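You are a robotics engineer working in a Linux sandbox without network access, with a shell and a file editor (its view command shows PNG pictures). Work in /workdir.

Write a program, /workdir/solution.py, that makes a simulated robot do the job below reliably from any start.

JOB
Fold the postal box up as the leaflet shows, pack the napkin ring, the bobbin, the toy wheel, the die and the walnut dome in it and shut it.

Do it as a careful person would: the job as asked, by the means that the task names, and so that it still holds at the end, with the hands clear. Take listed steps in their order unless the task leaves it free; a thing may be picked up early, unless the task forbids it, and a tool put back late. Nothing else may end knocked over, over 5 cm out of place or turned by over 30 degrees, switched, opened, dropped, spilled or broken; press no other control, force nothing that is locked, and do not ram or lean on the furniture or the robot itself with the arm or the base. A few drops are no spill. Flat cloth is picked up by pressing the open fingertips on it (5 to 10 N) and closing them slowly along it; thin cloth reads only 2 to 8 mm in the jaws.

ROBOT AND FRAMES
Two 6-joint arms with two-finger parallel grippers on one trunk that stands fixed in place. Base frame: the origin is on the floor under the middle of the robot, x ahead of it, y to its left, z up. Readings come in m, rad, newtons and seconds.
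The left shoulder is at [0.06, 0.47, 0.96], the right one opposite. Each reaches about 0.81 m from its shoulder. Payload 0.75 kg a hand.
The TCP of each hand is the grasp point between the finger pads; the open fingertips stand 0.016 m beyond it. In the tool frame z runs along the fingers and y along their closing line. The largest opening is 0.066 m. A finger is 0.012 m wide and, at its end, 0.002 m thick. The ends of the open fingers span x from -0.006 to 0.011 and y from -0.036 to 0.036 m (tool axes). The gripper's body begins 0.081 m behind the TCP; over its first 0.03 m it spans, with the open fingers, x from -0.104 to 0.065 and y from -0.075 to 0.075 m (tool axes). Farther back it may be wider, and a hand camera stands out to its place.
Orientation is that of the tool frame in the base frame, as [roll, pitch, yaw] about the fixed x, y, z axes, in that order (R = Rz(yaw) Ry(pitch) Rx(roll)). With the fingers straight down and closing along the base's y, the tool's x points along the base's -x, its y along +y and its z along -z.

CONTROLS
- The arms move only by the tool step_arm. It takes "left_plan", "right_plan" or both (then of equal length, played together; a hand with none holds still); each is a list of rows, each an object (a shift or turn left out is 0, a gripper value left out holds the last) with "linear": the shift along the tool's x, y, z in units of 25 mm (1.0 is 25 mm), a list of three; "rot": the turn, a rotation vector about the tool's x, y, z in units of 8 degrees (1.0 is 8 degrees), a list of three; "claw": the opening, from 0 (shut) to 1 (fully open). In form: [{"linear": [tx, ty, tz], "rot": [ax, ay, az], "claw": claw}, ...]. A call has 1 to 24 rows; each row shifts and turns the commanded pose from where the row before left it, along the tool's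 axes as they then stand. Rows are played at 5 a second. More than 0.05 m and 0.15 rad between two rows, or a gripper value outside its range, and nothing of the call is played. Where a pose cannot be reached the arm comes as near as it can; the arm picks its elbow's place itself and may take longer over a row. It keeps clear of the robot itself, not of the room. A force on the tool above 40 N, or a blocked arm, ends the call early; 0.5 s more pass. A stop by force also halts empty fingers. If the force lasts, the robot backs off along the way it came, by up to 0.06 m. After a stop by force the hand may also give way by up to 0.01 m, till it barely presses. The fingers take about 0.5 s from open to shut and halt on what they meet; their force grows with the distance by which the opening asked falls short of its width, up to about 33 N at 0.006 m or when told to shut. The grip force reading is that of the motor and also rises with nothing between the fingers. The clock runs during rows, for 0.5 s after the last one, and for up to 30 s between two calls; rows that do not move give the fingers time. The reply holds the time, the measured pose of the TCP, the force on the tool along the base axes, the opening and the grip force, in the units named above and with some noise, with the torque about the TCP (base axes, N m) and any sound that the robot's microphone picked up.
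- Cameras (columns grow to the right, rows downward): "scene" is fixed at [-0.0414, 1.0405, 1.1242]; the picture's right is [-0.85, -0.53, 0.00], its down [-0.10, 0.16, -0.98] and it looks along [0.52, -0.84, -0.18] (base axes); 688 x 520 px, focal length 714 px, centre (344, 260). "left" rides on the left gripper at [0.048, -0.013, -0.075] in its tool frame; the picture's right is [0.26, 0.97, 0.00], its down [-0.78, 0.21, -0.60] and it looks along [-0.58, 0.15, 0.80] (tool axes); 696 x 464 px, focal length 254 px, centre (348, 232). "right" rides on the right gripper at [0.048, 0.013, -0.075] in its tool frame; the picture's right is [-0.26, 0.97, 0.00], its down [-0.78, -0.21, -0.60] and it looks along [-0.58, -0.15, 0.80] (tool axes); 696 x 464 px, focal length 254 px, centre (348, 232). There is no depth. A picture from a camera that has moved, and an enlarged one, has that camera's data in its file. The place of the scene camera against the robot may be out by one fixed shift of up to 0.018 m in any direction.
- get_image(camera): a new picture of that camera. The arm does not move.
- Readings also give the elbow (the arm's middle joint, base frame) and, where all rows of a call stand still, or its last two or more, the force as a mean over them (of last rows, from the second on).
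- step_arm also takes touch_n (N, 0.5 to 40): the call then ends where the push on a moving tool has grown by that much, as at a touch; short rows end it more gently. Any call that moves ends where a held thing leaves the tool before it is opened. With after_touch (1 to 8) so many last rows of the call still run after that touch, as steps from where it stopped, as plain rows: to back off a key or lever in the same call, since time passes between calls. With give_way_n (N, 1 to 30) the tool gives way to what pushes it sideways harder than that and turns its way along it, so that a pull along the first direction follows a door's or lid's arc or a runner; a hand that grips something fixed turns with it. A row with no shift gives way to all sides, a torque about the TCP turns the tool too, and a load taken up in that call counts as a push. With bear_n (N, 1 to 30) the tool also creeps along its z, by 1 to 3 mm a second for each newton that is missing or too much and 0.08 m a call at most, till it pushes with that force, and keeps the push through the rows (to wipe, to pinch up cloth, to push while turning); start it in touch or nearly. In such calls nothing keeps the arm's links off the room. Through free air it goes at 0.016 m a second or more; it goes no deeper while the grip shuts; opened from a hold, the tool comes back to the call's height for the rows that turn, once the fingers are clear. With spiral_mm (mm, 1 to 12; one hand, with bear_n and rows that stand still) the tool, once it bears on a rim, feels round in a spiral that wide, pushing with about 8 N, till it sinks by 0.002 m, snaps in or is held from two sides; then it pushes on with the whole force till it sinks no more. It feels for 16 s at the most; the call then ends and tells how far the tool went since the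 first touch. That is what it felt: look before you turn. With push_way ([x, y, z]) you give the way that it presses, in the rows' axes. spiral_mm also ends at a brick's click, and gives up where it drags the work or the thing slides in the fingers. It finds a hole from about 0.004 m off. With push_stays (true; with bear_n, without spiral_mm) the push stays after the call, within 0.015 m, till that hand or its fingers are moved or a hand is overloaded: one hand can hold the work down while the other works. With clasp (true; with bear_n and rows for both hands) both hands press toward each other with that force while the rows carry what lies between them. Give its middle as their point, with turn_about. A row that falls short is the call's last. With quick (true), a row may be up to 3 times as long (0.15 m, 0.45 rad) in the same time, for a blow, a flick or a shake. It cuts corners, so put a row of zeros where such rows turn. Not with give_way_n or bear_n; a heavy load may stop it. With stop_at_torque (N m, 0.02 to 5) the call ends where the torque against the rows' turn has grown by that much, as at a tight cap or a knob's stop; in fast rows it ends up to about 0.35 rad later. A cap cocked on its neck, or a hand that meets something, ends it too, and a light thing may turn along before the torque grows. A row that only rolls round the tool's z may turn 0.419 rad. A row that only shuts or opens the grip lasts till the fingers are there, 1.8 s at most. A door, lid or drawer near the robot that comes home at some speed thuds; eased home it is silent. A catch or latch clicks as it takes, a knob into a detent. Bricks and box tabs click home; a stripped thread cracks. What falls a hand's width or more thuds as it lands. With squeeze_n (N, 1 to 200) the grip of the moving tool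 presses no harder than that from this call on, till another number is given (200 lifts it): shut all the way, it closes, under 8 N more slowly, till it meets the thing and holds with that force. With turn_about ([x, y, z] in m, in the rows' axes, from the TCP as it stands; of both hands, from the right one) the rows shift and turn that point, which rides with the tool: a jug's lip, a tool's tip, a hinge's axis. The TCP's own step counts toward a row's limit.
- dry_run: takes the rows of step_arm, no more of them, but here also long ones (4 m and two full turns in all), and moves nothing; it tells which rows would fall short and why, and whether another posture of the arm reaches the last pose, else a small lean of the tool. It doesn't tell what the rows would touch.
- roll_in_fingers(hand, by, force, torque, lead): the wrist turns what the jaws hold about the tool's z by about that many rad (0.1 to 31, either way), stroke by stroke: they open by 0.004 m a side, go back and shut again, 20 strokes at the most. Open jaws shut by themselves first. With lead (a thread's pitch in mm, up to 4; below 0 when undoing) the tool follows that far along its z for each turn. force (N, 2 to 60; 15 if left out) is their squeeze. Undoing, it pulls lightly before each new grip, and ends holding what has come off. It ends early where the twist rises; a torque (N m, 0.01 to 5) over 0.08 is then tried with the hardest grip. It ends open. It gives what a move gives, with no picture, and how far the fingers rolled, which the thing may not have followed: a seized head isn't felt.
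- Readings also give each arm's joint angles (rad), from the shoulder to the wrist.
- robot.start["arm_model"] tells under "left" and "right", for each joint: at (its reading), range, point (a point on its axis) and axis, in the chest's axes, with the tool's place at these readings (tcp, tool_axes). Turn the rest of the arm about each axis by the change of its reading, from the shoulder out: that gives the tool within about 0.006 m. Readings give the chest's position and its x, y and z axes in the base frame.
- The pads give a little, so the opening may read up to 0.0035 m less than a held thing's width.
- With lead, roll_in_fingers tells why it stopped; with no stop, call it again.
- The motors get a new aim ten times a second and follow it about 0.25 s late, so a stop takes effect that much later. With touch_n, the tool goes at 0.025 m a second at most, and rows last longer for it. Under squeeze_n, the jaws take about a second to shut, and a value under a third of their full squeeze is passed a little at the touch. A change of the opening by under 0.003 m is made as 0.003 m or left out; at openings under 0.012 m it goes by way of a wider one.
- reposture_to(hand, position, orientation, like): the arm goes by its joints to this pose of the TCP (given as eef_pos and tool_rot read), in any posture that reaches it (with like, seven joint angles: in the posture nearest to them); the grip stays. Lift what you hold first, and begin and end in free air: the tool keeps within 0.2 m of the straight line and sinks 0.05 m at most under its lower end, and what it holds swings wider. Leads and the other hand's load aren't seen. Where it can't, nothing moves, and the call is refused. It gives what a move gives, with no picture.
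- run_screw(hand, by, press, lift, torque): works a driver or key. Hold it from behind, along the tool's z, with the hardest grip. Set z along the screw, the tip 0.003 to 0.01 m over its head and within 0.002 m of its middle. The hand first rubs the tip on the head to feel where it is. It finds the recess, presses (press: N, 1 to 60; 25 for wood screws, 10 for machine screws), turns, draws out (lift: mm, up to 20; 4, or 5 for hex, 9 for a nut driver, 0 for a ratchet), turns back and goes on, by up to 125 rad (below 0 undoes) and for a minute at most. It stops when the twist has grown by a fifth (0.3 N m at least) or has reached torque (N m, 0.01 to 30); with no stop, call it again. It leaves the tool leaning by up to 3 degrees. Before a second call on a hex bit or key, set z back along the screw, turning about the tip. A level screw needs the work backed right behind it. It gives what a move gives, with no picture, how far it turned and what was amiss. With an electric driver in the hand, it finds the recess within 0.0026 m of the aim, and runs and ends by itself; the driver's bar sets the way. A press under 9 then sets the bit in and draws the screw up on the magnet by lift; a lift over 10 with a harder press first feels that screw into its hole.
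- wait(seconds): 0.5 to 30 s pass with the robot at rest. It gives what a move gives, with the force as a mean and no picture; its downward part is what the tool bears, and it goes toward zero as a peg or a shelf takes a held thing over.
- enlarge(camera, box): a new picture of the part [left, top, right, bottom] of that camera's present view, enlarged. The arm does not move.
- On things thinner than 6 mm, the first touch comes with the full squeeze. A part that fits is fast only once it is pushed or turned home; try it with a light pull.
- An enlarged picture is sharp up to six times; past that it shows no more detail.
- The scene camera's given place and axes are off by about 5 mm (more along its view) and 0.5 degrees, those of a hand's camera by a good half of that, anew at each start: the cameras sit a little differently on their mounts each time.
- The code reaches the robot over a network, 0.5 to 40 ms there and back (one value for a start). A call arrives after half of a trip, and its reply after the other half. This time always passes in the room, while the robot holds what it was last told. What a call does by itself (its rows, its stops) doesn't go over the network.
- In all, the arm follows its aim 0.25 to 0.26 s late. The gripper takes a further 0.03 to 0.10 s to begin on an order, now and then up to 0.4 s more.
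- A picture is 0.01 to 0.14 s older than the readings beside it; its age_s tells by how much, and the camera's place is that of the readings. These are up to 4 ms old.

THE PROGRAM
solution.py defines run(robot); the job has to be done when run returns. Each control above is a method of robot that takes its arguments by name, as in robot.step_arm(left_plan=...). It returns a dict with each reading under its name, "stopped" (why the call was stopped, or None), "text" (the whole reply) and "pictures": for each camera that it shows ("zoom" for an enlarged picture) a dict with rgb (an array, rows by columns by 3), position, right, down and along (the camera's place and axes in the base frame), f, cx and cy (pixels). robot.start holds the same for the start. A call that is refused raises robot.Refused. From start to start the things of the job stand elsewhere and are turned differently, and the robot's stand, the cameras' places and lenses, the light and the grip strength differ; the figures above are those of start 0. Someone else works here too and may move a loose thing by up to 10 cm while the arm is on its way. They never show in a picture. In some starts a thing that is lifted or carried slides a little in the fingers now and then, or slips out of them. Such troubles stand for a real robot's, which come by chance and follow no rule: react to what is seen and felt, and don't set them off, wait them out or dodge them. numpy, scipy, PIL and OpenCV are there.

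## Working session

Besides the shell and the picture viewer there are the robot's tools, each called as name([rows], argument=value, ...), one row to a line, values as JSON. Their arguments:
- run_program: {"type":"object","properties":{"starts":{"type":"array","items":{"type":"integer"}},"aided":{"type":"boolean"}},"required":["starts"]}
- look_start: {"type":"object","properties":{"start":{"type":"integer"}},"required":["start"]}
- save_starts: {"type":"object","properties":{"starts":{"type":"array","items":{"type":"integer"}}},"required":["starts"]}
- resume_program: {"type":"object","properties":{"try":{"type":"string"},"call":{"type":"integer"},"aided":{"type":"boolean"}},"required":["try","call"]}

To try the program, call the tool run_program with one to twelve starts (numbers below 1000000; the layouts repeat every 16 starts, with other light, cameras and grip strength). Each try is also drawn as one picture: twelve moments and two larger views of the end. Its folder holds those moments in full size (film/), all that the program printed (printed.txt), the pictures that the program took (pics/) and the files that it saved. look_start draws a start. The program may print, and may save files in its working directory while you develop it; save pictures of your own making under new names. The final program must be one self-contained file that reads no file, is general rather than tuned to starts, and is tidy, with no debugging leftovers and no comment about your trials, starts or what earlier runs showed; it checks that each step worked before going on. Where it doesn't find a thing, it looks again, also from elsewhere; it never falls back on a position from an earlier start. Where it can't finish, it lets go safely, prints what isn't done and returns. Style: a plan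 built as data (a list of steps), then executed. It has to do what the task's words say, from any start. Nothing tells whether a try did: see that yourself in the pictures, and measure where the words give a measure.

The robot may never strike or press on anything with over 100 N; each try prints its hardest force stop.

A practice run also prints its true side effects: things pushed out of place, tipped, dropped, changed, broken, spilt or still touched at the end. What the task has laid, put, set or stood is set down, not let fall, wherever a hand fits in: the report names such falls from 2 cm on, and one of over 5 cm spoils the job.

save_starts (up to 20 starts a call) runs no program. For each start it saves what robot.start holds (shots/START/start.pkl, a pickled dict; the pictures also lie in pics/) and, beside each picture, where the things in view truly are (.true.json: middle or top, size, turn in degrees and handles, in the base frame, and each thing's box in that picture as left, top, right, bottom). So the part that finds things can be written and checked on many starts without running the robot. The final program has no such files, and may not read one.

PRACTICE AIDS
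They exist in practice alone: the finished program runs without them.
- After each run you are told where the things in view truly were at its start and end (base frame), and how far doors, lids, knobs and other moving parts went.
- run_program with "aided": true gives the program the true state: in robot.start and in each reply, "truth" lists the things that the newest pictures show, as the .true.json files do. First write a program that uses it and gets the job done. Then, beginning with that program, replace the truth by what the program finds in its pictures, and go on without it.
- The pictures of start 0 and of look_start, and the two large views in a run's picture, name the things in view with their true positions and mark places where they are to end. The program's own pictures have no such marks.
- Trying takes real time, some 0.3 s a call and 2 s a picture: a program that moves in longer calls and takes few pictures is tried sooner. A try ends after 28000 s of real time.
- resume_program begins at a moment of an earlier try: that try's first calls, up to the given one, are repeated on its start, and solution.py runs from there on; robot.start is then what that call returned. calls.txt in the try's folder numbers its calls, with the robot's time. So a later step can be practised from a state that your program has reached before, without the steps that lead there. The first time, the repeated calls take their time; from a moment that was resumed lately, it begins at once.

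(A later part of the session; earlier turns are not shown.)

```bash
cd /workdir; cat src/c_vision.py; cat dev/exp.py dev/prim3.py
```

```text
# ---------------------------------------------------------------- pictures

def nominal_mount(hand):
    """Place and axes (right, down, along) of a hand camera in its tool frame."""
    s = 1 if hand == "right" else -1
    along = unit([-0.5772, -0.1528 * s, 0.8022])
    right = unit([-0.256 * s, 0.9667, 0])
    right = unit(right - along * (right @ along))
    return np.array([48.2, 12.7 * s, -75.0]) * MM, np.column_stack([right, cross(along, right), along])


def stated_camera(pic):
    U, _, V = np.linalg.svd(np.column_stack([pic["right"], pic["down"], pic["along"]]))
    return np.array(pic["position"], float), U @ V


def project(pic, c, R, pts):
    """Pixels and depths of points seen from a camera at c with axes R."""
    Y = (pts - c) @ R
    centre = np.array([pic["cx"], pic["cy"]]) - 0.5
    return centre + pic["f"] * Y[..., :2] / np.maximum(Y[..., 2:], 1e-4), Y[..., 2]


def profiles(image, px, normals, offsets):
    """Image values along short lines across an edge."""
    total = 0
    for side in (-1, 0, 1):
        start = px + side * normals[:, ::-1] * [1, -1]
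        mx, my = [(start[:, j, None] + normals[:, j, None] * offsets).astype("f4") for j in (0, 1)]
        total = total + cv2.remap(image, mx, my, cv2.INTER_CUBIC, borderMode=cv2.BORDER_REPLICATE)
    return total / 3


def image_normals(px, ahead, outside):
    t = ahead - px
    n = (t / np.linalg.norm(t, axis=1)[:, None])[:, ::-1] * [1, -1]
    return n * np.sign(((outside - px) * n).sum(1))[:, None]


def finger_outline(opening):
    """Points on the fingers' silhouette (tool frame), points just ahead of them, and points inside."""
    rows = []
    for s in (1, -1):
        a, a2, b, b2, c = (np.array([x, s * (opening / MM / 2 + y), z]) * MM for x, y, z in (
            (7.6, 2.77, 16), (15.13, 18.76, -21.1), (-2.08, 0.2, 16), (-20.83, 5.36, -36.1), (7.6, 0.2, 16)))
        for p, q, ts in ((a, a2, np.linspace(0.1, 1, 10)), (b, b2, np.linspace(0.1, 1, 10)),
                         (c, b, np.linspace(0.3, 0.7, 4))):
            rows += [(p + (q - p) * t, p + (q - p) * (t + 0.01), (a2 + b2 + b + c) / 4) for t in ts]
    return np.array(rows).transpose(1, 0, 2)


def fit_mount(pic, hand, opening):
    """Where the hand camera really sits, from the fingers in its picture; with the share that fitted."""
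    c0, R0 = nominal_mount(hand)
    pts, ahead, within = finger_outline(opening)
    grey = pic["rgb"].astype("f4").mean(2)

    def pixels(d, p):
        return project(pic, c0 + d[:3] * MM, R0 @ turn(d[3:] * 1e-3), p)[0]

    d = np.zeros(6)
    for reach in (18, 12, 6, 4, 3):
        px = pixels(d, pts)
        n = -image_normals(px, pixels(d, ahead), pixels(d, within))
        offsets = np.arange(-reach - 1, reach + 1.1, 0.25)
        values = profiles(grey, px, n, offsets)
        rise = (values[:, 8:] - values[:, :-8]) * (values[:, :-8] < 75)
        found = rise.max(1) > 20
        edge = px + n * offsets[4:-4][rise.argmax(1)][:, None]
        fit = least_squares(lambda x: np.r_[((pixels(x, pts) - edge) * n).sum(1) * found, x * 0.1], d,
                            loss="soft_l1" if reach > 6 else "cauchy", f_scale=2 if reach > 6 else 0.5)
        d = fit.x
    return (c0 + d[:3] * MM, R0 @ turn(d[3:] * 1e-3)), np.mean(found & (np.abs(fit.fun[:-6]) < 0.5))


def place_edges(frames, eye, which=slice(None)):
    """Edge points on the faces turned to the eye, with outward and face normals, and how squarely they are seen."""
    k = EDGE_PANEL[which]
    Rs = np.array([frames[name][0] for name in NAMES])[k]
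    pts = np.einsum("nij,nj->ni", Rs, EDGE_AT[which]) + np.array([frames[name][1] for name in NAMES])[k]
    sight = eye - pts
    facing = (sight * Rs[:, :, 2]).sum(1) / np.linalg.norm(sight, axis=1)
    pts += Rs[:, :, 2] * (np.sign(facing) * HALF)[:, None]
    return pts, np.einsum("nij,nj->ni", Rs, EDGE_OUT[which]), Rs[:, :, 2], np.abs(facing)


def unhidden(frames, eye, pts, own):
    """Which points no other panel hides from the eye."""
    free = np.ones(len(pts), bool)
    for k, name in enumerate(NAMES):
        R, t = frames[name]
        a, b = (pts - t) @ R, (eye - t) @ R
        s = (np.sign(b[2]) * HALF * 0.9 - a[:, 2]) / (b[2] - a[:, 2] + 1e-12)
        i = np.flatnonzero((s > 0) & (s < 1) & (own != k) & free)
        if len(i):
            free[i[inside(PANELS[name]["poly"], (a[i] + s[i, None] * (b - a[i]))[:, :2])]] = False
    return free


class View:
    """A picture prepared for fitting the card's edges."""

    def __init__(self, pic):
        self.pic = pic
        rgb = pic["rgb"].astype("f4")
        self.card = cv2.GaussianBlur(rgb[..., 0] - 0.5 * rgb[..., 2], (0, 0), 0.6)
        black = (rgb.max(2) < 75) & (rgb[..., 0] - rgb[..., 2] < 8 + 0.2 * rgb[..., 0])
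        black = cv2.morphologyEx(black.astype("u1"), cv2.MORPH_OPEN, np.ones((7, 7), "u1"))
        self.robot = cv2.dilate(black, np.ones((9, 9), "u1")).astype("f4")

    def edges(self, c, R, angles):
        """The edge points in sight: indices, pixels and outward normals in the picture."""
        frames = panel_frames(angles)
        pts, out, face, facing = place_edges(frames, c)
        px, depth = project(self.pic, c, R, pts)
        size = np.array(self.card.shape[::-1])
        i = np.flatnonzero((facing > 0.12) & (depth > 0.02) & (px > 4).all(1) & (px < size - 5).all(1))
        i = i[self.robot[px[i, 1].astype(int), px[i, 0].astype(int)] == 0]
        i = i[unhidden(frames, c, pts[i], EDGE_PANEL[i])]
        ahead = project(self.pic, c, R, pts[i] + np.cross(face[i], out[i]) * MM)[0]
        return i, px[i], image_normals(px[i], ahead, project(self.pic, c, R, pts[i] + out[i] * MM)[0])

    def steps(self, px, n, reach):
        """How strongly the card ends at each offset across the given edge points."""
        offsets = np.arange(-reach - 1, reach + 1.1, 0.25)
        values = profiles(self.card, px, n, offsets)
        offsets = offsets[4:-4]
        return offsets, (values[:, :-8] - values[:, 8:]) * (profiles(self.robot, px, n, offsets) < 0.5)

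    def fit(self, c, R, angles, free, prior, reaches):
        """Refine the camera's pose in the box frame and the free angles; prior is their covariance."""
        angles, x, info = dict(angles), np.zeros(len(prior)), np.linalg.inv(prior)
        for reach in reaches:
            i, px, n = self.edges(c, R, angles)
            if len(i) < 8:
                return None
            offsets, drop = self.steps(px, n, reach)
            j = (np.minimum(drop, 60) * np.exp(-0.72 * (offsets / reach) ** 2)).argmax(1)
            row = np.arange(len(j))
            for _ in range(10):
                on = drop[row, np.minimum(j + 1, len(offsets) - 1)] > drop[row, j]
                j = j + on - (~on & (drop[row, np.maximum(j - 1, 0)] > drop[row, j]))
            edge, trust = px + n * offsets[j][:, None], np.clip((drop[row, j] - 6) / 15, 0, 1)
            for _ in range(4):
                pts = place_edges(panel_frames(angles), c, i)[0]
                px, depth = project(self.pic, c, R, pts)
                miss = ((edge - px) * n).sum(1)
                slope = np.c_[n, -(n * ((pts - c) @ R)[:, :2]).sum(1) / depth] * (self.pic["f"] / depth)[:, None] @ R.T
                columns = [-slope, -np.cross(pts - c, slope)]
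                for name in free:
                    at, _, _, axis = crease(name, angles)
                    moved = np.isin(EDGE_PANEL[i], CARRIED[name])
                    columns.append(((np.cross(axis, pts - at) * slope).sum(1) * moved)[:, None])
                J = np.hstack(columns)
                weight = trust / (1 + (5 * miss / reach) ** 2) ** 2 / (1 + reach / 4) ** 2
                normal = J.T @ (J * weight[:, None]) + info
                d = np.linalg.solve(normal, J.T @ (weight * miss) - info @ x)
                x, c, R = x + d, c + d[:3], turn(d[3:6]) @ R
                for name, change in zip(free, d[6:]):
                    angles[name] = angles.get(name, 0.0) + change
        good = (np.abs(miss) < 1.2) & (trust > 0.3)
        return dict(c=c, R=R, angles=angles, x=x, cov=np.linalg.inv(normal), good=good, panel=EDGE_PANEL[i])
# development harness: tracking filter + logging
import sys,pickle,glob
for f in sorted(glob.glob('/workdir/src/[a-d]_*.py')): exec(compile(open(f).read(),f,'exec'))
np.set_printoptions(linewidth=200,suppress=True)
LOCAL=np.r_[[.7*MM]*3,[.2*DEG]*3]
JL=[]
_play=Arm.play
def play(self,rows,**o):
    q0=self.q.copy()
    try: _play(self,rows,**o)
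    finally: JL.append(dict(h=self.hand,q0=q0,q=self.q.copy(),goal=self.goal.copy(),cmd=inverse(self.hand,*self.command),sense=self.sense.copy(),T=self.torque.copy(),aim=rows[-1][1:],n=len(rows),F=self.force.copy()))
Arm.play=play
class World:
    def __init__(s,robot):
        sys.stdout=open('out.txt','w',buffering=1)
        s.robot=robot; s.x=np.zeros(39); one=np.r_[np.array([.3,.6,.8,1,1.8,3.5])*DEG,[1*MM]*3,[2.5*MM]*3,LOCAL]
        s.P=np.diag(np.r_[one,one,.003,.003,.02]**2); s.arms={h:Arm(robot,h,s.x[18*k:18*k+18]) for k,h in enumerate(('left','right'))}
        s.ang={}; s.n=0; s.truth={t['name']:t for t in robot.start.get('truth',[])}; s.log=[]
        for h,a in s.arms.items():
            if h in robot.start['pictures']:
                m,g=fit_mount(robot.start['pictures'][h],h,a.width); a.mount=m; print(h,'mount',(m[0]*1e3).round(1),g)
        if s.truth: s.cheat()
    def cheat(s):
        t=s.truth['postal box']; s.x[36:]=t['centre'][0],t['centre'][1],(t['yaw']-90)*DEG
        for n in NAMES[1:]:
            if 'postal box '+n in s.truth: s.ang[n]=s.truth['postal box '+n]['now']*DEG
    def box(s): return np.array([s.x[36],s.x[37],TABLE+HALF]),turn(UP*s.x[38])
    def W(s,p,R): t,B=s.box(); return t+B@p,B@R
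    def B(s,p,R): t,B=s.box(); return B.T@(p-t),B.T@R
    def moved(s,d=.005,a=.03): s.P[36:,36:]+=np.diag([d,d,a])**2
    def shot(s,cam,box=None):
        r=s.robot.enlarge(camera=cam,box=box) if box else s.robot.get_image(camera=cam)
        s.now={t['name']:t for t in r.get('truth',[])}; s.truth.update(s.now)
        return r['pictures']['zoom' if box else cam]
    def tell(s):
        print('    TRUE',{k[11:]:round(t['now']) for k,t in s.now.items() if abs(t.get('now',0))>.6},[(t['centre'],t['yaw'],t['tilt']) for k,t in s.now.items() if k=='postal box'])
    def scene(s,at,half=.13,tag='s'):
        sc=s.robot.start['pictures']['scene'] if 'scene' in s.robot.start['pictures'] else s.__dict__.setdefault('sc',None) or s.shot('scene'); s.sc=sc
        px,z=project(sc,*stated_camera(sc),s.W(np.array(at)*MM,np.eye(3))[0]); r=half*sc['f']/z
        x0=int(np.clip(px[0]-r,0,688-2*r)); y0=int(np.clip(px[1]-r*.76,0,520-1.52*r))
        p=s.shot('scene',[x0,y0,int(x0+2*r),int(y0+1.51*r)]); s.n+=1; cv2.imwrite(f'v{s.n:03d}_{tag}.png',p['rgb'][...,::-1]); s.tell()
    def look(s,h,free=(),reaches=(16,10,6,4,3),asd=.3,tag='h',update=True):
        a=s.arms[h]; k=18*(h=='right'); pic=s.shot(h); v=View(pic)
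        keep=np.exp(-a.travel/.7); a.travel=0; i=slice(k+12,k+18); s.x[i]*=keep; s.P[i]*=keep; s.P[:,i]*=keep; s.P[i,i]+=np.diag(LOCAL**2)*(1-keep**2)
        p,R=a.pose(); c=p+R@a.mount[0]; t,B=s.box(); H=np.zeros((6,39)); L=np.eye(6); L[:3,3:]=-skew(c-p)
        H[:,k:k+6]=L@forward(h,a.q)[2]; H[:3,k+6:k+9]=R; H[:3,k+9:k+12]=np.eye(3); H[:,i]=L; H[0,36]=H[1,37]=H[5,38]=-1; H[:3,38]=-cross(UP,c-t)
        H=np.vstack([B.T@H[:3],B.T@H[3:]]); S=H@s.P@H.T+np.diag([.2*MM]*3+[.05*DEG]*3)**2
        prior=np.eye(6+len(free))*asd**2; prior[:6,:6]=S; c0,R0=s.B(c,R@a.mount[1])
        f=v.fit(c0,R0,s.ang,free,prior,reaches); s.n+=1
        s.log.append(dict(pic=pic,c=c0,R=R0,ang=dict(s.ang),free=free,prior=prior,truth=s.now,n=s.n))
        im=pic['rgb'].copy()
        if f:
            if update:
                G=s.P@H.T@np.linalg.inv(S); s.x+=G@f['x'][:6]; s.P-=G@(S-f['cov'][:6,:6])@G.T; s.ang=f['angles']
            print(f'  look {s.n}',len(f['good']),f['good'].mean().round(2),'dx',(f['x'][:3]*1e3).round(1),(f['x'][3:6]/DEG).round(1),'box',s.x[36:38].round(4),round(s.x[38]/DEG+90,1),{n:round(f['angles'][n]/DEG) for n in free})
            for q,g in zip(v.edges(f['c'],f['R'],f['angles'])[1],range(9999)): cv2.circle(im,tuple(np.round(q).astype(int)),1,(255,0,0),-1)
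        cv2.imwrite(f'v{s.n:03d}_{tag}.png',im[...,::-1]); s.tell(); return f
    def rep(s,h,tag=''):
        a=s.arms[h]; p,R=s.B(*a.pose()); g,Rg=s.B(*a.pose(a.goal)); t,B=s.box()
        print(tag,'tip',((p+R@TIP)*1e3).round(1),'err',((p-g)*1e3).round(1),(turn_of(R@Rg.T)/DEG).round(1),'F',(B.T@a.force).round(1),'T',(B.T@a.torque).round(2),'w',round(a.width*1e3,1),a.squeeze,[l for l in a.text.split('\n') if 'sound' in l or 'hear' in l or 'click' in l])
    def done(s): pickle.dump(JL,open('joints.pkl','wb')); pickle.dump(s.log,open('log.pkl','wb')); pickle.dump(s.state(),open('state.pkl','wb'))
    def state(s): return dict(x=s.x.copy(),P=s.P.copy(),ang=dict(s.ang),arms={h:{k:v for k,v in a.__dict__.items() if k not in('robot','errors')} for h,a in s.arms.items()})
    def restore(s,path):
        d=pickle.load(open(path,'rb')); s.x[:]=d['x']; s.P=d['P']; s.ang=d['ang']
        for h,a in s.arms.items(): a.__dict__.update(d['arms'][h])
def tool(at,z,y,finger=0,opening=0.):
    """pose with a fingertip (finger=+-1 along y) or the middle between the tips at a point"""
    R=axes(np.array(z,float),np.array(y,float)); return np.array(at,float)-R@(TIP+Y_*finger*opening/2),R
from exp import *
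LEN={'side':43,'wing':35,'flap':34,'inner wall':40,'front wall':43}
def length(n): return [v for k,v in LEN.items() if k in n][0]
def needed(L,phi,d,t):
    e=np.array([np.cos(phi*DEG),np.sin(phi*DEG)]); n=np.array([e[1],-e[0]])
    Q=np.r_[np.linspace(0,L,200)[:,None]*e+1.5*n,[L*e-1.5*n]]-(-d,1.5)
    x=Q@(np.cos(t*DEG),np.sin(t*DEG)); h=Q@(-np.sin(t*DEG),np.cos(t*DEG))
    return (x-np.tan(5.5*DEG)*h)[h>=0].max()
class Lever:
    def __init__(s,w,name,along=0,flip=1,lean=0,h='right',see=None,free=None):
        s.w,s.h,s.a,s.name,s.flip,s.lean=w,h,w.arms[h],name,flip,lean; s.free=free or [name]
        at,s.out,s.up,s.axis=crease(name,w.ang); s.at=at+s.axis*along*MM; s.L=length(name); s.see=see; s.log=[]
    def pose(s,t,o,v,z=None):
        T=turn(s.axis*t*DEG); R=axes(T@-s.up,s.flip*(T@s.out))@turn(Y_*s.lean*DEG)
        z=1.5+max(0,2*np.sin(t*DEG))+4.8*abs(np.sin(s.lean*DEG)) if z is None else z
        return s.w.W(s.at+(s.out*v+s.up*z)*MM-R@(TIP-Y_*s.flip*o*MM/2),R)
    def tips(s):
        f=lambda k:(s.w.B(s.a.tip(k*s.flip),np.eye(3))[0]-s.at)/MM
        i,o=f(-1),f(1); return i@s.out,i@s.up,o@s.out,o@s.up,i@s.axis
    def note(s,tag,shot=False):
        a=s.a; i=s.tips(); T=(s.w.box()[1].T@a.torque)@s.axis; F=s.w.box()[1].T@a.force
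        e=turn_of(a.pose()[1]@a.pose(a.goal)[1].T)/DEG
        print(f'   {tag}: in {i[0]:.1f} {i[1]-1.5:.1f} al {i[4]:.1f} out {i[2]:.1f} {i[3]+1.5:.1f} F {F@s.out:.0f} {F@s.axis:.0f} {F[2]:.0f} T {T:.2f} w {a.width/MM:.1f} S {a.squeeze:.0f} e {np.linalg.norm(e):.1f} b {a.boost:.0f}',[l for l in a.text.split('\n') if 'ound' in l] or '')
        if shot and s.see: s.w.scene(*s.see)
        return i,T
    def hover(s,t,o,d,z):
        a,w=s.a,s.w; a.swing(a.joints_for(*s.pose(t,o,-d,z)),o*MM); w.look(s.h,free=s.free,reaches=(24,16,10,6,4,3))
    def land(s,t,o,d,N):
        a=s.a; a.move([s.pose(t,o,-d)],step=3*MM,rest=0); s.start=a.tip(-s.flip); a.press([s.pose(t,o,-d)],N-4,-s.flip); a.press([s.pose(t,o,-d)],N,-s.flip); return s.note('press')
    def leave(s,t,v,o=66,z=60):
        a,w=s.a,s.w; shift=a.tip(-s.flip)-s.start
        a.press([(*s.pose(t,o,v),o*MM)],8,-s.flip,squeeze_n=200); a.move([s.pose(t*.7,o,v,8),s.pose(0,o,v,z)],step=12*MM,spin=5*DEG); w.moved(.005,.02)
        w.look(s.h,free=s.free,reaches=(32,24,16,10,6,4,3)); print('  REST',{n:round(w.ang[n]/DEG) for n in s.free}); return w.ang[s.name]/DEG
    def pinch(s,first,end,N,S,d=20,z=60):
        a,w,L=s.a,s.w,s.L; o=min(66,L+d+5); d=o-L-5; t=-np.arcsin(2.3/o)/DEG
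        print('PINCH',s.name,first,end,N,S,d); s.hover(t,o,d,z)
        a.move([s.pose(t,o,-d,14)],free=True); a.settle(*s.pose(t,o,-d,11),tries=2); w.look(s.h,free=s.free)
        i,T=s.land(t,o,d,N)
        for k in range(4*first):
            gap=i[3]-i[1]+3
            if T>-.4: t+=.6
            elif gap>1.3: t-=(gap-.8)/o/DEG
            elif abs(a.force[2]-N)<3: break
            a.press([s.pose(t,o,-d)],N,-s.flip); i,T=s.note('adj')
        a.grip(0,squeeze_n=S); v=s.note('sq')[0][0]
        for ts in np.array_split(np.linspace(0,end,int(end/2.6)+1),int(end/7)+1):
            o=a.width/MM
            if o<L*.7: break
            a.press([s.pose(t,o,v) for t in ts],N,-s.flip); s.note(f'{ts[-1]:.0f}')
        w.shot(s.h); w.tell(); peak=w.now.get('postal box '+s.name,{}).get('now',0)
        w.ang[s.name]=max(w.ang.get(s.name,0),.6*(end*1.5-14)*DEG)
        return s.leave(ts[-1],v,z=z)
    def roll(s,end,N=20,S=14,T=26,hold=0):
        a,w,L=s.a,s.w,s.L; s.hover(0,66,min(L+5,61-L*np.cos(w.ang[s.name])),65); f0=w.ang[s.name]/DEG; d=min(L+5,61-L*np.cos(f0*DEG))
        print('ROLL',s.name,round(f0),end,round(d)); a.move([s.pose(0,66,-d,12)],free=True); d=-s.land(0,66,d,N)[0][0]
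        f1=max(f0+20,T+np.arcsin(min(1,(L*np.sin(f0*DEG)+d*np.sin(T*DEG))/L))/DEG) if f0<50 else f0+30
        way=[(t,f) for t,f in zip(np.linspace(0,T,7),np.linspace(f0,f1,7))]+[(T-(f>140)*(f-140)*.2,f) for f in np.linspace(f1,end,9)[1:]]
        def at(t,f,pre=1): o=needed(L,f,d,t)-pre; return (*s.pose(t,o,-d),o*MM)
        for k in range(0,15,3):
            a.press([at(*x) for x in way[k:k+3]],N,-s.flip,squeeze_n=S); s.note(f'{way[k+2][0]:.0f} {way[k+2][1]:.0f} o {a.opening*1e3:.1f}',k>=9)
        if hold: w.robot.wait(seconds=hold)
        r=.585*(end-14); w.ang[s.name]=r*DEG
        a.press([at(T,f,0) for f in np.linspace(end,r+10,5)[1:]],N*.7,-s.flip)
        return s.leave(T*.6,-d)
    def ladder(s,end):
        for k in range(7):
            f=s.w.ang.get(s.name,0)/DEG
            try:
                if f<3: s.pinch(1,16,27,16,16)
                elif f<22: s.pinch(0,40,20,11)
                elif f<.585*(end-14)-4: s.roll(min(end,140) if f<50 else end)
                else: return
            except Failed as e:
                print('FAILED',e); a=s.a; a.grip(.066,squeeze_n=200); p,R=a.pose(); a.move([(p+UP*.04,R)]); s.w.moved()
def drag(w,h,at,shift,y=(1,0,0),P=12):
    a=w.arms[h]; p,R=w.W(*tool(np.array([*at,1.5])*MM,-UP,y)); a.swing(a.joints_for(p+UP*.05,R),.004); w.look(h)
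    a.move([(p,R)],rest=0); a.press([(p,R)],P); a.press([(p,R)],P); p0=a.pose()[0]
    for t in np.linspace(0,1,5)[1:]: a.press([(p+shift*t,R)],P,step=10*MM); w.rep(h,'dragged')
    p1=a.pose()[0]; a.move([(p1+UP*.1,R)],opening=.066); w.x[36:38]+=(p1-p0)[:2]; w.moved(.01,.03); print('hand moved',p1-p0); w.look(h,reaches=(48,32,32,24,16,10,6,4,3))
def resume(robot,run):
    robot.start['pictures']={}
    w=World(robot); w.restore(glob.glob(f'/workdir/runs/{run}_*/state.pkl')[0]); return w
```

```bash
cd /workdir; cat dev/prim4.py dev/prim5.py dev/prim6.py; cat dev/dry.py dev/fake.py dev/show.sh
```

```text
from prim3 import *
def truth(w,h,sync=True):
    w.shot(h); w.tell()
    if sync:
        for k,t in w.now.items():
            if k.startswith('postal box ') and 'now' in t: w.ang[k[11:]]=t['now']*DEG
            if k=='postal box' and t['tilt']<3:
                d=np.r_[t['centre'][:2],(t['yaw']-90)*DEG]
                if np.abs(d-w.x[36:]).max()>.012 or np.abs(d-w.x[36:])[:2].max()>.004: w.x[36:]=d; w.P[36:,:]=0; w.P[:,36:]=0; w.moved(.002,.01)
def sounds(a): return [l for l in a.text.split('\n') if re.search('ound|hear|click|thud',l)] or ''
def stuck(L,d,f0,t0,t):
    """flap angle when its edge keeps its place on the pad"""
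    h=L*np.sin((f0-t0)*DEG)-d*np.sin(t0*DEG)
    return t+np.arcsin(np.clip((h+d*np.sin(t*DEG))/L,-1,1))/DEG
class Lev(Lever):
    def outer(s,t,o,v,z=-1.5):
        z+=4.8*abs(np.sin(s.lean*DEG)); return s.pose(t,o,v-o*np.cos(t*DEG),z-o*np.sin(t*DEG))
    def stroke(s,t0,end,N,S,f0,hold=0):
        a,L=s.a,s.L; a.grip(a.width-(9+8*(f0>3))*MM,squeeze_n=S); i=s.note('sq')[0]; v=i[0]; w0=a.width/MM
        d=w0-needed(L,f0,0,t0)
        gap=lambda t:needed(L,stuck(L,d,f0,t0,t),d,t)
        t=t0
        way=[t0]
        while way[-1]<end: way.append(way[-1]+min(.3+.25*(way[-1]-t0),.8 if f0<3 else 1.4))
        for ts in np.split(np.array(way[1:]),[4,21] if f0<3 else [4,14,23]):
            off=a.width/MM-gap(t)
            a.press([(*s.pose(t,gap(t)+off,v),min(a.opening,(gap(t)+off-7)*MM)) for t in ts],N,-s.flip); t=ts[-1]; s.note(f'{t:.0f} exp {gap(t):.1f} {stuck(L,d,f0,t0,t):.0f}')
            if a.width/MM-gap(t)-off<-4.5: 
                p,R=a.pose(); a.move([(p+UP*.03,R)]); raise Failed('lost the edge')
        if hold: s.w.robot.wait(seconds=hold)
        truth(s.w,s.h,False)
        o=a.width/MM; a.opening=a.width+MM; v=s.tips()[0]
        a.press([(*s.pose(t,min(66,o+k),v),min(66,o+k)*MM) for k in (4,7.5)],14,-s.flip); s.note('open')
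        return t,v,stuck(L,d,f0,t0,t)
    def lift(s,ends=((16,21,16),(40,20,12)),d=16,z=60,hold=0):
        a,w,L=s.a,s.w,s.L; o=min(66,L+d+8); d=o-L-8; f0=w.ang.get(s.name,0)/DEG
        print('LIFT',s.name); a.swing(a.joints_for(*s.outer(-6,o,L+3.2,z)),o*MM); w.look(s.h,free=s.free,reaches=(24,16,10,6,4,3))
        a.move([s.outer(-6,o,L+3.2,10)],free=True); a.settle(*s.outer(-6,o,L+3.2,8),tries=1); w.look(s.h,free=s.free)
        a.move([s.outer(-6,o,L+3.2)],step=3*MM,rest=0); a.press([s.outer(-6,o,L+3.2)],8,s.flip); s.note('touch')
        a.grip((L+d)*MM); i=s.note('close')[0]
        t=-np.arcsin(3/(L+d))/DEG; N=ends[0][1]
        a.press([s.outer(t,L+d,i[2])],N-6,-s.flip*.3); s.note('both'); a.press([s.outer(t,L+d,i[2])],N,-s.flip*.6); s.note('press')
        for k,(end,N,S) in enumerate(ends):
            te,v,peak=s.stroke(t,end,N,S,f0,hold*(k==len(ends)-1)); f0=max(f0,.585*(peak-14)); t=0
            if k<len(ends)-1:
                a.press([(*s.pose(te/2,o,v),o*MM)],16,-s.flip,spin=4*DEG); a.press([s.pose(-1,o,v)],ends[k+1][1],-s.flip,spin=4*DEG); s.note('back')
        oo=a.opening/MM; a.move([s.pose(te,oo,v,12),(*s.pose(0,o,v,z),o*MM)],step=10*MM,spin=5*DEG); truth(w,s.h)
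def held(w,name,uv,down,flip,ang):
    Rp,tp=panel_frames({**w.ang,**{k:v*DEG for k,v in ang.items()}})[name]
    R=axes(Rp@np.r_[down,0][:3],flip*Rp[:,2]); return w.W(Rp@np.r_[uv,0][:3]*MM+tp-R@TIP,R)
def face(w,h,name,along,flip=1,lean=0,t0=-35,t1=45,depth=18,hold=0,see=None,S=20):
    a=w.arms[h]; lv=Lever(w,name,along,flip,lean,h); L=lv.L; print('FACE',name)
    def at(t,o,v,z,f):
        T=turn(lv.axis*t*DEG); R=axes(T@-lv.up,flip*(T@lv.out))@turn(Y_*lean*DEG)
        return w.W(lv.at+(lv.out*v+lv.up*z)*MM-R@(TIP+Y_*f*flip*o*MM/2),R)
    on=lambda t,s:at(t,0,-s*np.sin(t*DEG),s*np.cos(t*DEG),0)
    a.swing(a.joints_for(*at(t0,24,L+15,45,0)),.024); truth(w,h); w.look(h,free=[name],reaches=(32,24,16,10,6,4,3))
    f=w.ang[name]; E=np.array([L*np.cos(f),L*np.sin(f)]); z=np.array([np.sin(t0*DEG),-np.cos(t0*DEG)]); c=np.array([np.cos(t0*DEG),np.sin(t0*DEG)])
    lo=E+z*depth+c*4; lo=lo-z*max(0,(1.5-lo[1])/-z[1])
    a.move([at(t0,24,*(lo+(12,12)),1),at(t0,24,*lo,1)],step=4*MM); w.rep(h,'straddle')
    a.grip(0,squeeze_n=S); w.rep(h,'grip')
    m=w.B(a.tip(),np.eye(3))[0]-lv.at; s=m@lv.up/MM/np.cos(t0*DEG); dv=m@lv.out/MM+s*np.sin(t0*DEG); print('   s',s.round(1),'dv',dv.round(1))
    w.x[36:38]+=(w.box()[1]@lv.out*dv*MM)[:2]
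    for ts in np.array_split(np.linspace(t0,t1,16),2):
        a.move([on(t,s) for t in ts],rest=0); w.rep(h,f'face {ts[-1]:.0f}')
    if see: w.scene(*see)
    if hold: w.robot.wait(seconds=hold)
    truth(w,h,False); r=.585*(t1+90-14)-90+8
    a.move([on(t,s) for t in np.linspace(t1,r,8)],spin=5*DEG)
    a.grip(.03,squeeze_n=200); a.move([on(r,90)],step=12*MM); w.moved(.004,.01); truth(w,h)
def shift(w,h,at,to,y=(0,-1,0)):
    d=np.r_[np.array(to)-w.x[36:38],0]; drag(w,h,at,d/.95,y=y); truth(w,h)
class Counted:
    """counts the robot's calls so that a try can be resumed at a mark"""
    def __init__(s,robot,n=0): s.r=robot; s.n=n; s.start=robot.start; s.Refused=robot.Refused
    def __getattr__(s,k):
        def call(**o):
            s.n+=1; return getattr(s.r,k)(**o)
        return call
def mark(w):
    pickle.dump(w.state(),open(f'mark{w.robot.n}.pkl','wb')); print('MARK',w.robot.n)
def begin(robot,run=None,call=0):
    if run: robot.start['pictures']={}
    w=World(Counted(robot,call))
    if run: w.restore(glob.glob(f'/workdir/runs/{run}_*/mark{call}.pkl')[0])
    return w
def zoom(w,h,at,half=40,tag='z'):
    """hand camera close-up round a point of the tool frame (mm)"""
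    a=w.arms[h]; Y=(np.array(at)*MM-a.mount[0])@a.mount[1]; px=np.array([348,232])+254*Y[:2]/Y[2]
    p=w.shot(h,[int(px[0]-half*1.5),int(px[1]-half),int(px[0]+half*1.5),int(px[1]+half)]); w.n+=1; cv2.imwrite(f'v{w.n:03d}_{tag}.png',p['rgb'][...,::-1]); w.tell()
def calibrate(w,h='right'):
    a=w.arms[h]
    for at,z,y in (((-.05,0,.16),(0,0,-1),(1,0,0)),((-.12,.03,.12),(.3,-.3,-1),(1,-1,0)),((-.2,0.03,.1),(0,-.3,-1),(0,-1,0)),((-.2,0.05,.08),(0,.3,-1),(0,-1,0))):
        a.swing(a.joints_for(*w.W(*tool(at,z,y)))); w.look(h,reaches=(32,32,24,16,10,6,4,3))

def retry(w,f,n=4,h='right'):
    for k in range(n):
        try: return f()
        except Failed as e:
            print('FAILED',str(e)[:120]); a=w.arms[h]; p,R=a.pose(); a.move([(p+UP*.03,R)]); a.move([(p+UP*.06,R)],opening=.066); w.moved(); truth(w,h)
from prim4 import *
class Lev(Lev):
    def phi(s,tag):
        s.w.shot(s.h); n=s.w.now; f=n.get('postal box '+s.name,{}).get('now',np.nan)
        if s.name=='inner wall': f+=n['postal box wall top']['now']*47/40
        s.note(f'{tag} phi {f:.1f}')
    def down(s,o,v,N,z=60):
        a,w=s.a,s.w; t=-np.arcsin(3/o)/DEG
        a.swing(a.joints_for(*s.outer(t,o,v,z)),o*MM); w.look(s.h,free=s.free,reaches=(24,16,10,6,4,3)); truth(w,s.h)
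        a.move([s.outer(t,o,v,10)],free=True); a.settle(*s.outer(t,o,v,8),tries=1)
        a.move([s.outer(t,o,v)],step=3*MM,rest=0); a.press([s.outer(t,o,v)],14,0)
        for k in range(3):
            a.press([s.outer(t,o,v)],N,-s.flip*.4)
            if abs(a.force[2]-N)<3: break
        s.note('press'); return t
    def off(s,t,z=60):
        a=s.a; o=a.width/MM; a.opening=a.width+MM; v=s.tips()[0]; o2=min(66,o+8)
        a.press([(*s.pose(t,o2,v),o2*MM)],12,-s.flip)
        a.move([s.pose(t,o2,v,10),(*s.pose(0,66,v,z),.066)],step=10*MM,spin=5*DEG); truth(s.w,s.h)
    def pry(s,end,N=29,S=13,d=20,B=7):
        a,L=s.a,s.L; f0=s.w.ang.get(s.name,0)/DEG
        if s.name=='inner wall': f0+=s.w.ang.get('wall top',0)/DEG
        v=L*np.cos(f0*DEG)+4+2*np.sin(f0*DEG); o=min(66,v+d); print('PRY',s.name,round(f0),end)
        t=t0=s.down(o,v,N); d=o-v-1
        gap=lambda t:needed(L,stuck(L,d,f0,t0,t),d,t)
        a.grip((gap(t0)-10)*MM,squeeze_n=S); i=s.note('sq')[0]; v=i[0]; inward=-s.w.box()[1]@s.out
        way=[t0]
        while way[-1]<end: way.append(min(end,way[-1]+min(1+.25*(way[-1]-t0),3)))
        for ts in np.array_split(way[1:],len(way)//3):
            off=a.width/MM-gap(t); c=min(a.opening,(gap(ts[-1])+off-7)*MM); c=a.opening if a.opening-c<1e-4 else min(c,a.opening-3.1*MM)
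            a.play([(a.joints_for(*s.pose(x,gap(x)+off,v)),c,N,-s.flip,inward*B*min(1,(x-t0)/3)) for x in ts],squeeze_n=S if t<14 else S-1.5); a.adapt(N); t=ts[-1]
            s.note(f'{t:.0f} exp {gap(t)+off:.1f} {stuck(L,d,f0,t0,t):.0f}')
            if a.width/MM-gap(t)-off<-4.5 or a.squeeze<3: print('LOST'); break
        s.phi('end'); s.off(t)
    def roll(s,end,N=26,S=16,T=40,hold=0):
        a,w,L=s.a,s.w,s.L; f0=w.ang[s.name]/DEG; v=L*np.cos(f0*DEG)+5; o=min(66,v+L+8); print('ROLL',s.name,round(f0),end)
        t0=s.down(o,v,N-6); d=-s.tips()[0]
        T=min(T,np.arcsin(min(1,(L-15)/d))/DEG) if end>145 else T
        f1=min(end-15,T+65)
        way=[(t0+(T-t0)*k,f0+(f1-f0)*k**.8) for k in np.linspace(0,1,13)[1:]]+[(T-(f>140)*(f-140)*.2,f) for f in np.linspace(f1,end,7)[1:]]
        def at(t,f,pre=3.5): o=needed(L,f,d,t); return (*s.pose(t,o-pre/3,-d),(o-pre)*MM)
        for k in range(0,18,3):
            a.press([at(*x) for x in way[k:k+3]],N,-s.flip,squeeze_n=S,spin=5*DEG); s.phi(f'{way[k+2][0]:.0f} {way[k+2][1]:.0f} o {a.opening*1e3:.1f}')
        if hold: w.robot.wait(seconds=hold)
        r=.585*(end-14); w.ang[s.name]=r*DEG
        a.press([at(T,f,0) for f in np.linspace(end,r+10,5)[1:]],N*.6,-s.flip); s.off(T)
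    def ladder(s,end,n=5):
        for k in range(n):
            f=(s.w.ang.get(s.name,0)+(s.name=='inner wall')*s.w.ang.get('wall top',0))/DEG
            try:
                if f<3 and s.name!='inner wall': s.pry(15)
                elif f<24: s.pry(40,N=25,S=11,B=3)
                elif f<.585*(end-14)-3: s.roll(min(end,125) if f<55 else end)
                else: return
                mark(s.w)
            except Failed as e:
                print('FAILED',str(e)[:100]); a=s.a; p,R=a.pose(); a.move([(p+UP*.02,R)]); a.move([(p+UP*.06,R)],opening=.066); s.w.moved(); truth(s.w,s.h)
from prim5 import *
def finger_pts(top=50):
    """corners of a finger's cross sections: x, distance out from the pad's tip, height over the tip (mm)"""
    hs=np.arange(0,top+1,2.)
    return np.array([(x,y,h) for h in hs for x in (-2.08-.36*h,7.6+.203*h) for y in (.1*h,2.7+.43*h)])
FP=finger_pts()
def straddle(P,Q,t,flip,lean=0):
    """tool pose (box frame, mm) with one fingertip on P and the other above Q, tilted by t degrees; and the opening"""
    c=unit(np.r_[Q-P,0]); o=np.linalg.norm(Q-P)/np.cos(t*DEG); T=turn(cross(c,UP)*t*DEG)
    R=axes(T@-UP,flip*(T@c))@turn(Y_*lean*DEG); z=1.5+max(0,2*np.sin(t*DEG))+4.8*abs(np.sin(lean*DEG))
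    return np.r_[P,z]-R@(TIP/MM-Y_*flip*o/2),R,o
def ear_path(name,ang,flip,end=176,rho=27,lean=0,th0=0,pa=72,T=26):
    su=1 if 'front' in name else -1; sv=1 if 'right' in name else -1; L=55 if su>0 else 49
    H=np.array([83.2*su,81.5*sv]); pol=lambda r,a:H+r*np.array([su*np.cos(a*DEG),-sv*np.sin(a*DEG)])
    P=pol(L+5,pa); path=[]
    for th in np.r_[th0-14,np.arange(th0,end,6),end]:
        t=np.interp(th,(95,140),(0,T)); side=name.split()[0]+' side'
        Rp,tp=panel_frames({side:min(ang[side],np.interp(th,(0,20,90),(ang[side],88*DEG,ang[side]))),name:th*DEG})[name]; tp=tp/MM; dl=12
        for k in range(8):
            p,R,o=straddle(P,pol(rho,th-dl),t,flip,lean)
            X=p+np.c_[FP[:,0],flip*(o/2+FP[:,1]),16-FP[:,2]]@R.T; Y=(X-tp)@Rp
            ok=(Y[:,1]*sv<122.4)&(Y[:,0]*su>84); dl+=.8*(Y[ok,2].max()+1.5)/rho/DEG
        path.append((p*MM,R,o*MM,th,dl,X[ok][Y[ok,2].argmax()]))
    return path
def ear(w,h,name,flip,N=14,**k):
    a=w.arms[h]; print('EAR',name); path=ear_path(name,w.ang,flip,th0=round(w.ang.get(name,0)/DEG),**k)
    at=lambda i,z=0:(*w.W(path[i][0]+UP*z*MM,path[i][1]),min(.066,path[i][2]))
    a.swing(a.joints_for(*at(0,75)[:2]),at(0)[2]); w.look(h,reaches=(24,16,10,6,4,3)); truth(w,h)
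    a.move([at(0,50)],free=True); a.move([at(0,10)],free=True); a.move([at(0)],step=3*MM,rest=0); a.press([at(0)],N,-flip*.9); w.rep(h,'down')
    for ii in np.array_split(np.arange(1,len(path)),6):
        a.press([at(i) for i in ii],N,-flip,squeeze_n=12,spin=6*DEG,step=8*MM); w.rep(h,f'ear {path[ii[-1]][3]:.0f}'); w.shot(h); w.tell()
    back=[i for i in range(len(path)) if path[i][3]>=80][::-1]
    a.press([at(i) for i in back[::2]],N*.7,-flip,spin=8*DEG,step=10*MM); a.move([at(back[-1],70)],step=12*MM); truth(w,h)
"""runs solution.py against an ideal arm with no pictures, to catch slips of the pen and poses out of reach"""
import sys,os,pickle,runpy; sys.path.insert(0,'/workdir/dev')
import exp,numpy as np
from exp import *
def play(self,path,**o):
    for x in path:
        assert not np.isnan(x[0]).any(),'nan'
        self.rows(*x)
    self.q=self.goal.copy(); self.width=max(self.opening,.002); self.squeeze=12; self.force=np.array([0,0,path[-1][2] if len(path[-1])>2 else 0])
Arm.play=play
def grip(self,o,**k): self.opening=o; self.squeeze=12
Arm.grip=grip
def shot(s,*a,**k): s.now={}
World.look=World.scene=World.shot=shot; World.tell=lambda s:None
class R:
    Refused=Exception
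    def __getattr__(s,k): return lambda **o:None
R.start=pickle.load(open(f'/workdir/shots/14/start.pkl','rb'))
os.chdir('/tmp'); so=sys.stdout
runpy.run_path('/workdir/solution.py')['run'](R()); sys.stdout=so
print(''.join(l[:110].rstrip()+'\n' for l in open('out.txt') if l[:2].isupper()))
import sys,os,pickle; sys.path.insert(0,'/workdir/dev')
def fake(begin,run,call,start=14):
    class R:
        Refused=Exception
    R.start=pickle.load(open(f'/workdir/shots/{start}/start.pkl','rb'))
    os.chdir('/tmp'); so=sys.stdout; w=begin(R,run,call); sys.stdout=so; return w
tail -n +${2:-1} /workdir/runs/$1*/out.txt | grep -v "  look" | python3 -c "
import sys,re
last={}
for l in sys.stdin:
    l=l.rstrip()
    if 'TRUE' in l:
        d,b=eval('('+l.split('TRUE')[1].replace('} [','},[')+')'); d['box']=b and (*b[0][0][:2],*b[0][1:]) or last.get('box')
        ch={k:v for k,v in d.items() if last.get(k)!=v}; last.update(d)
        if ch: print('   T',str(ch).replace(chr(39),''))
    else: print(re.sub(' +',' ',l.replace(' []',''))[:${3:-130}])
"
```

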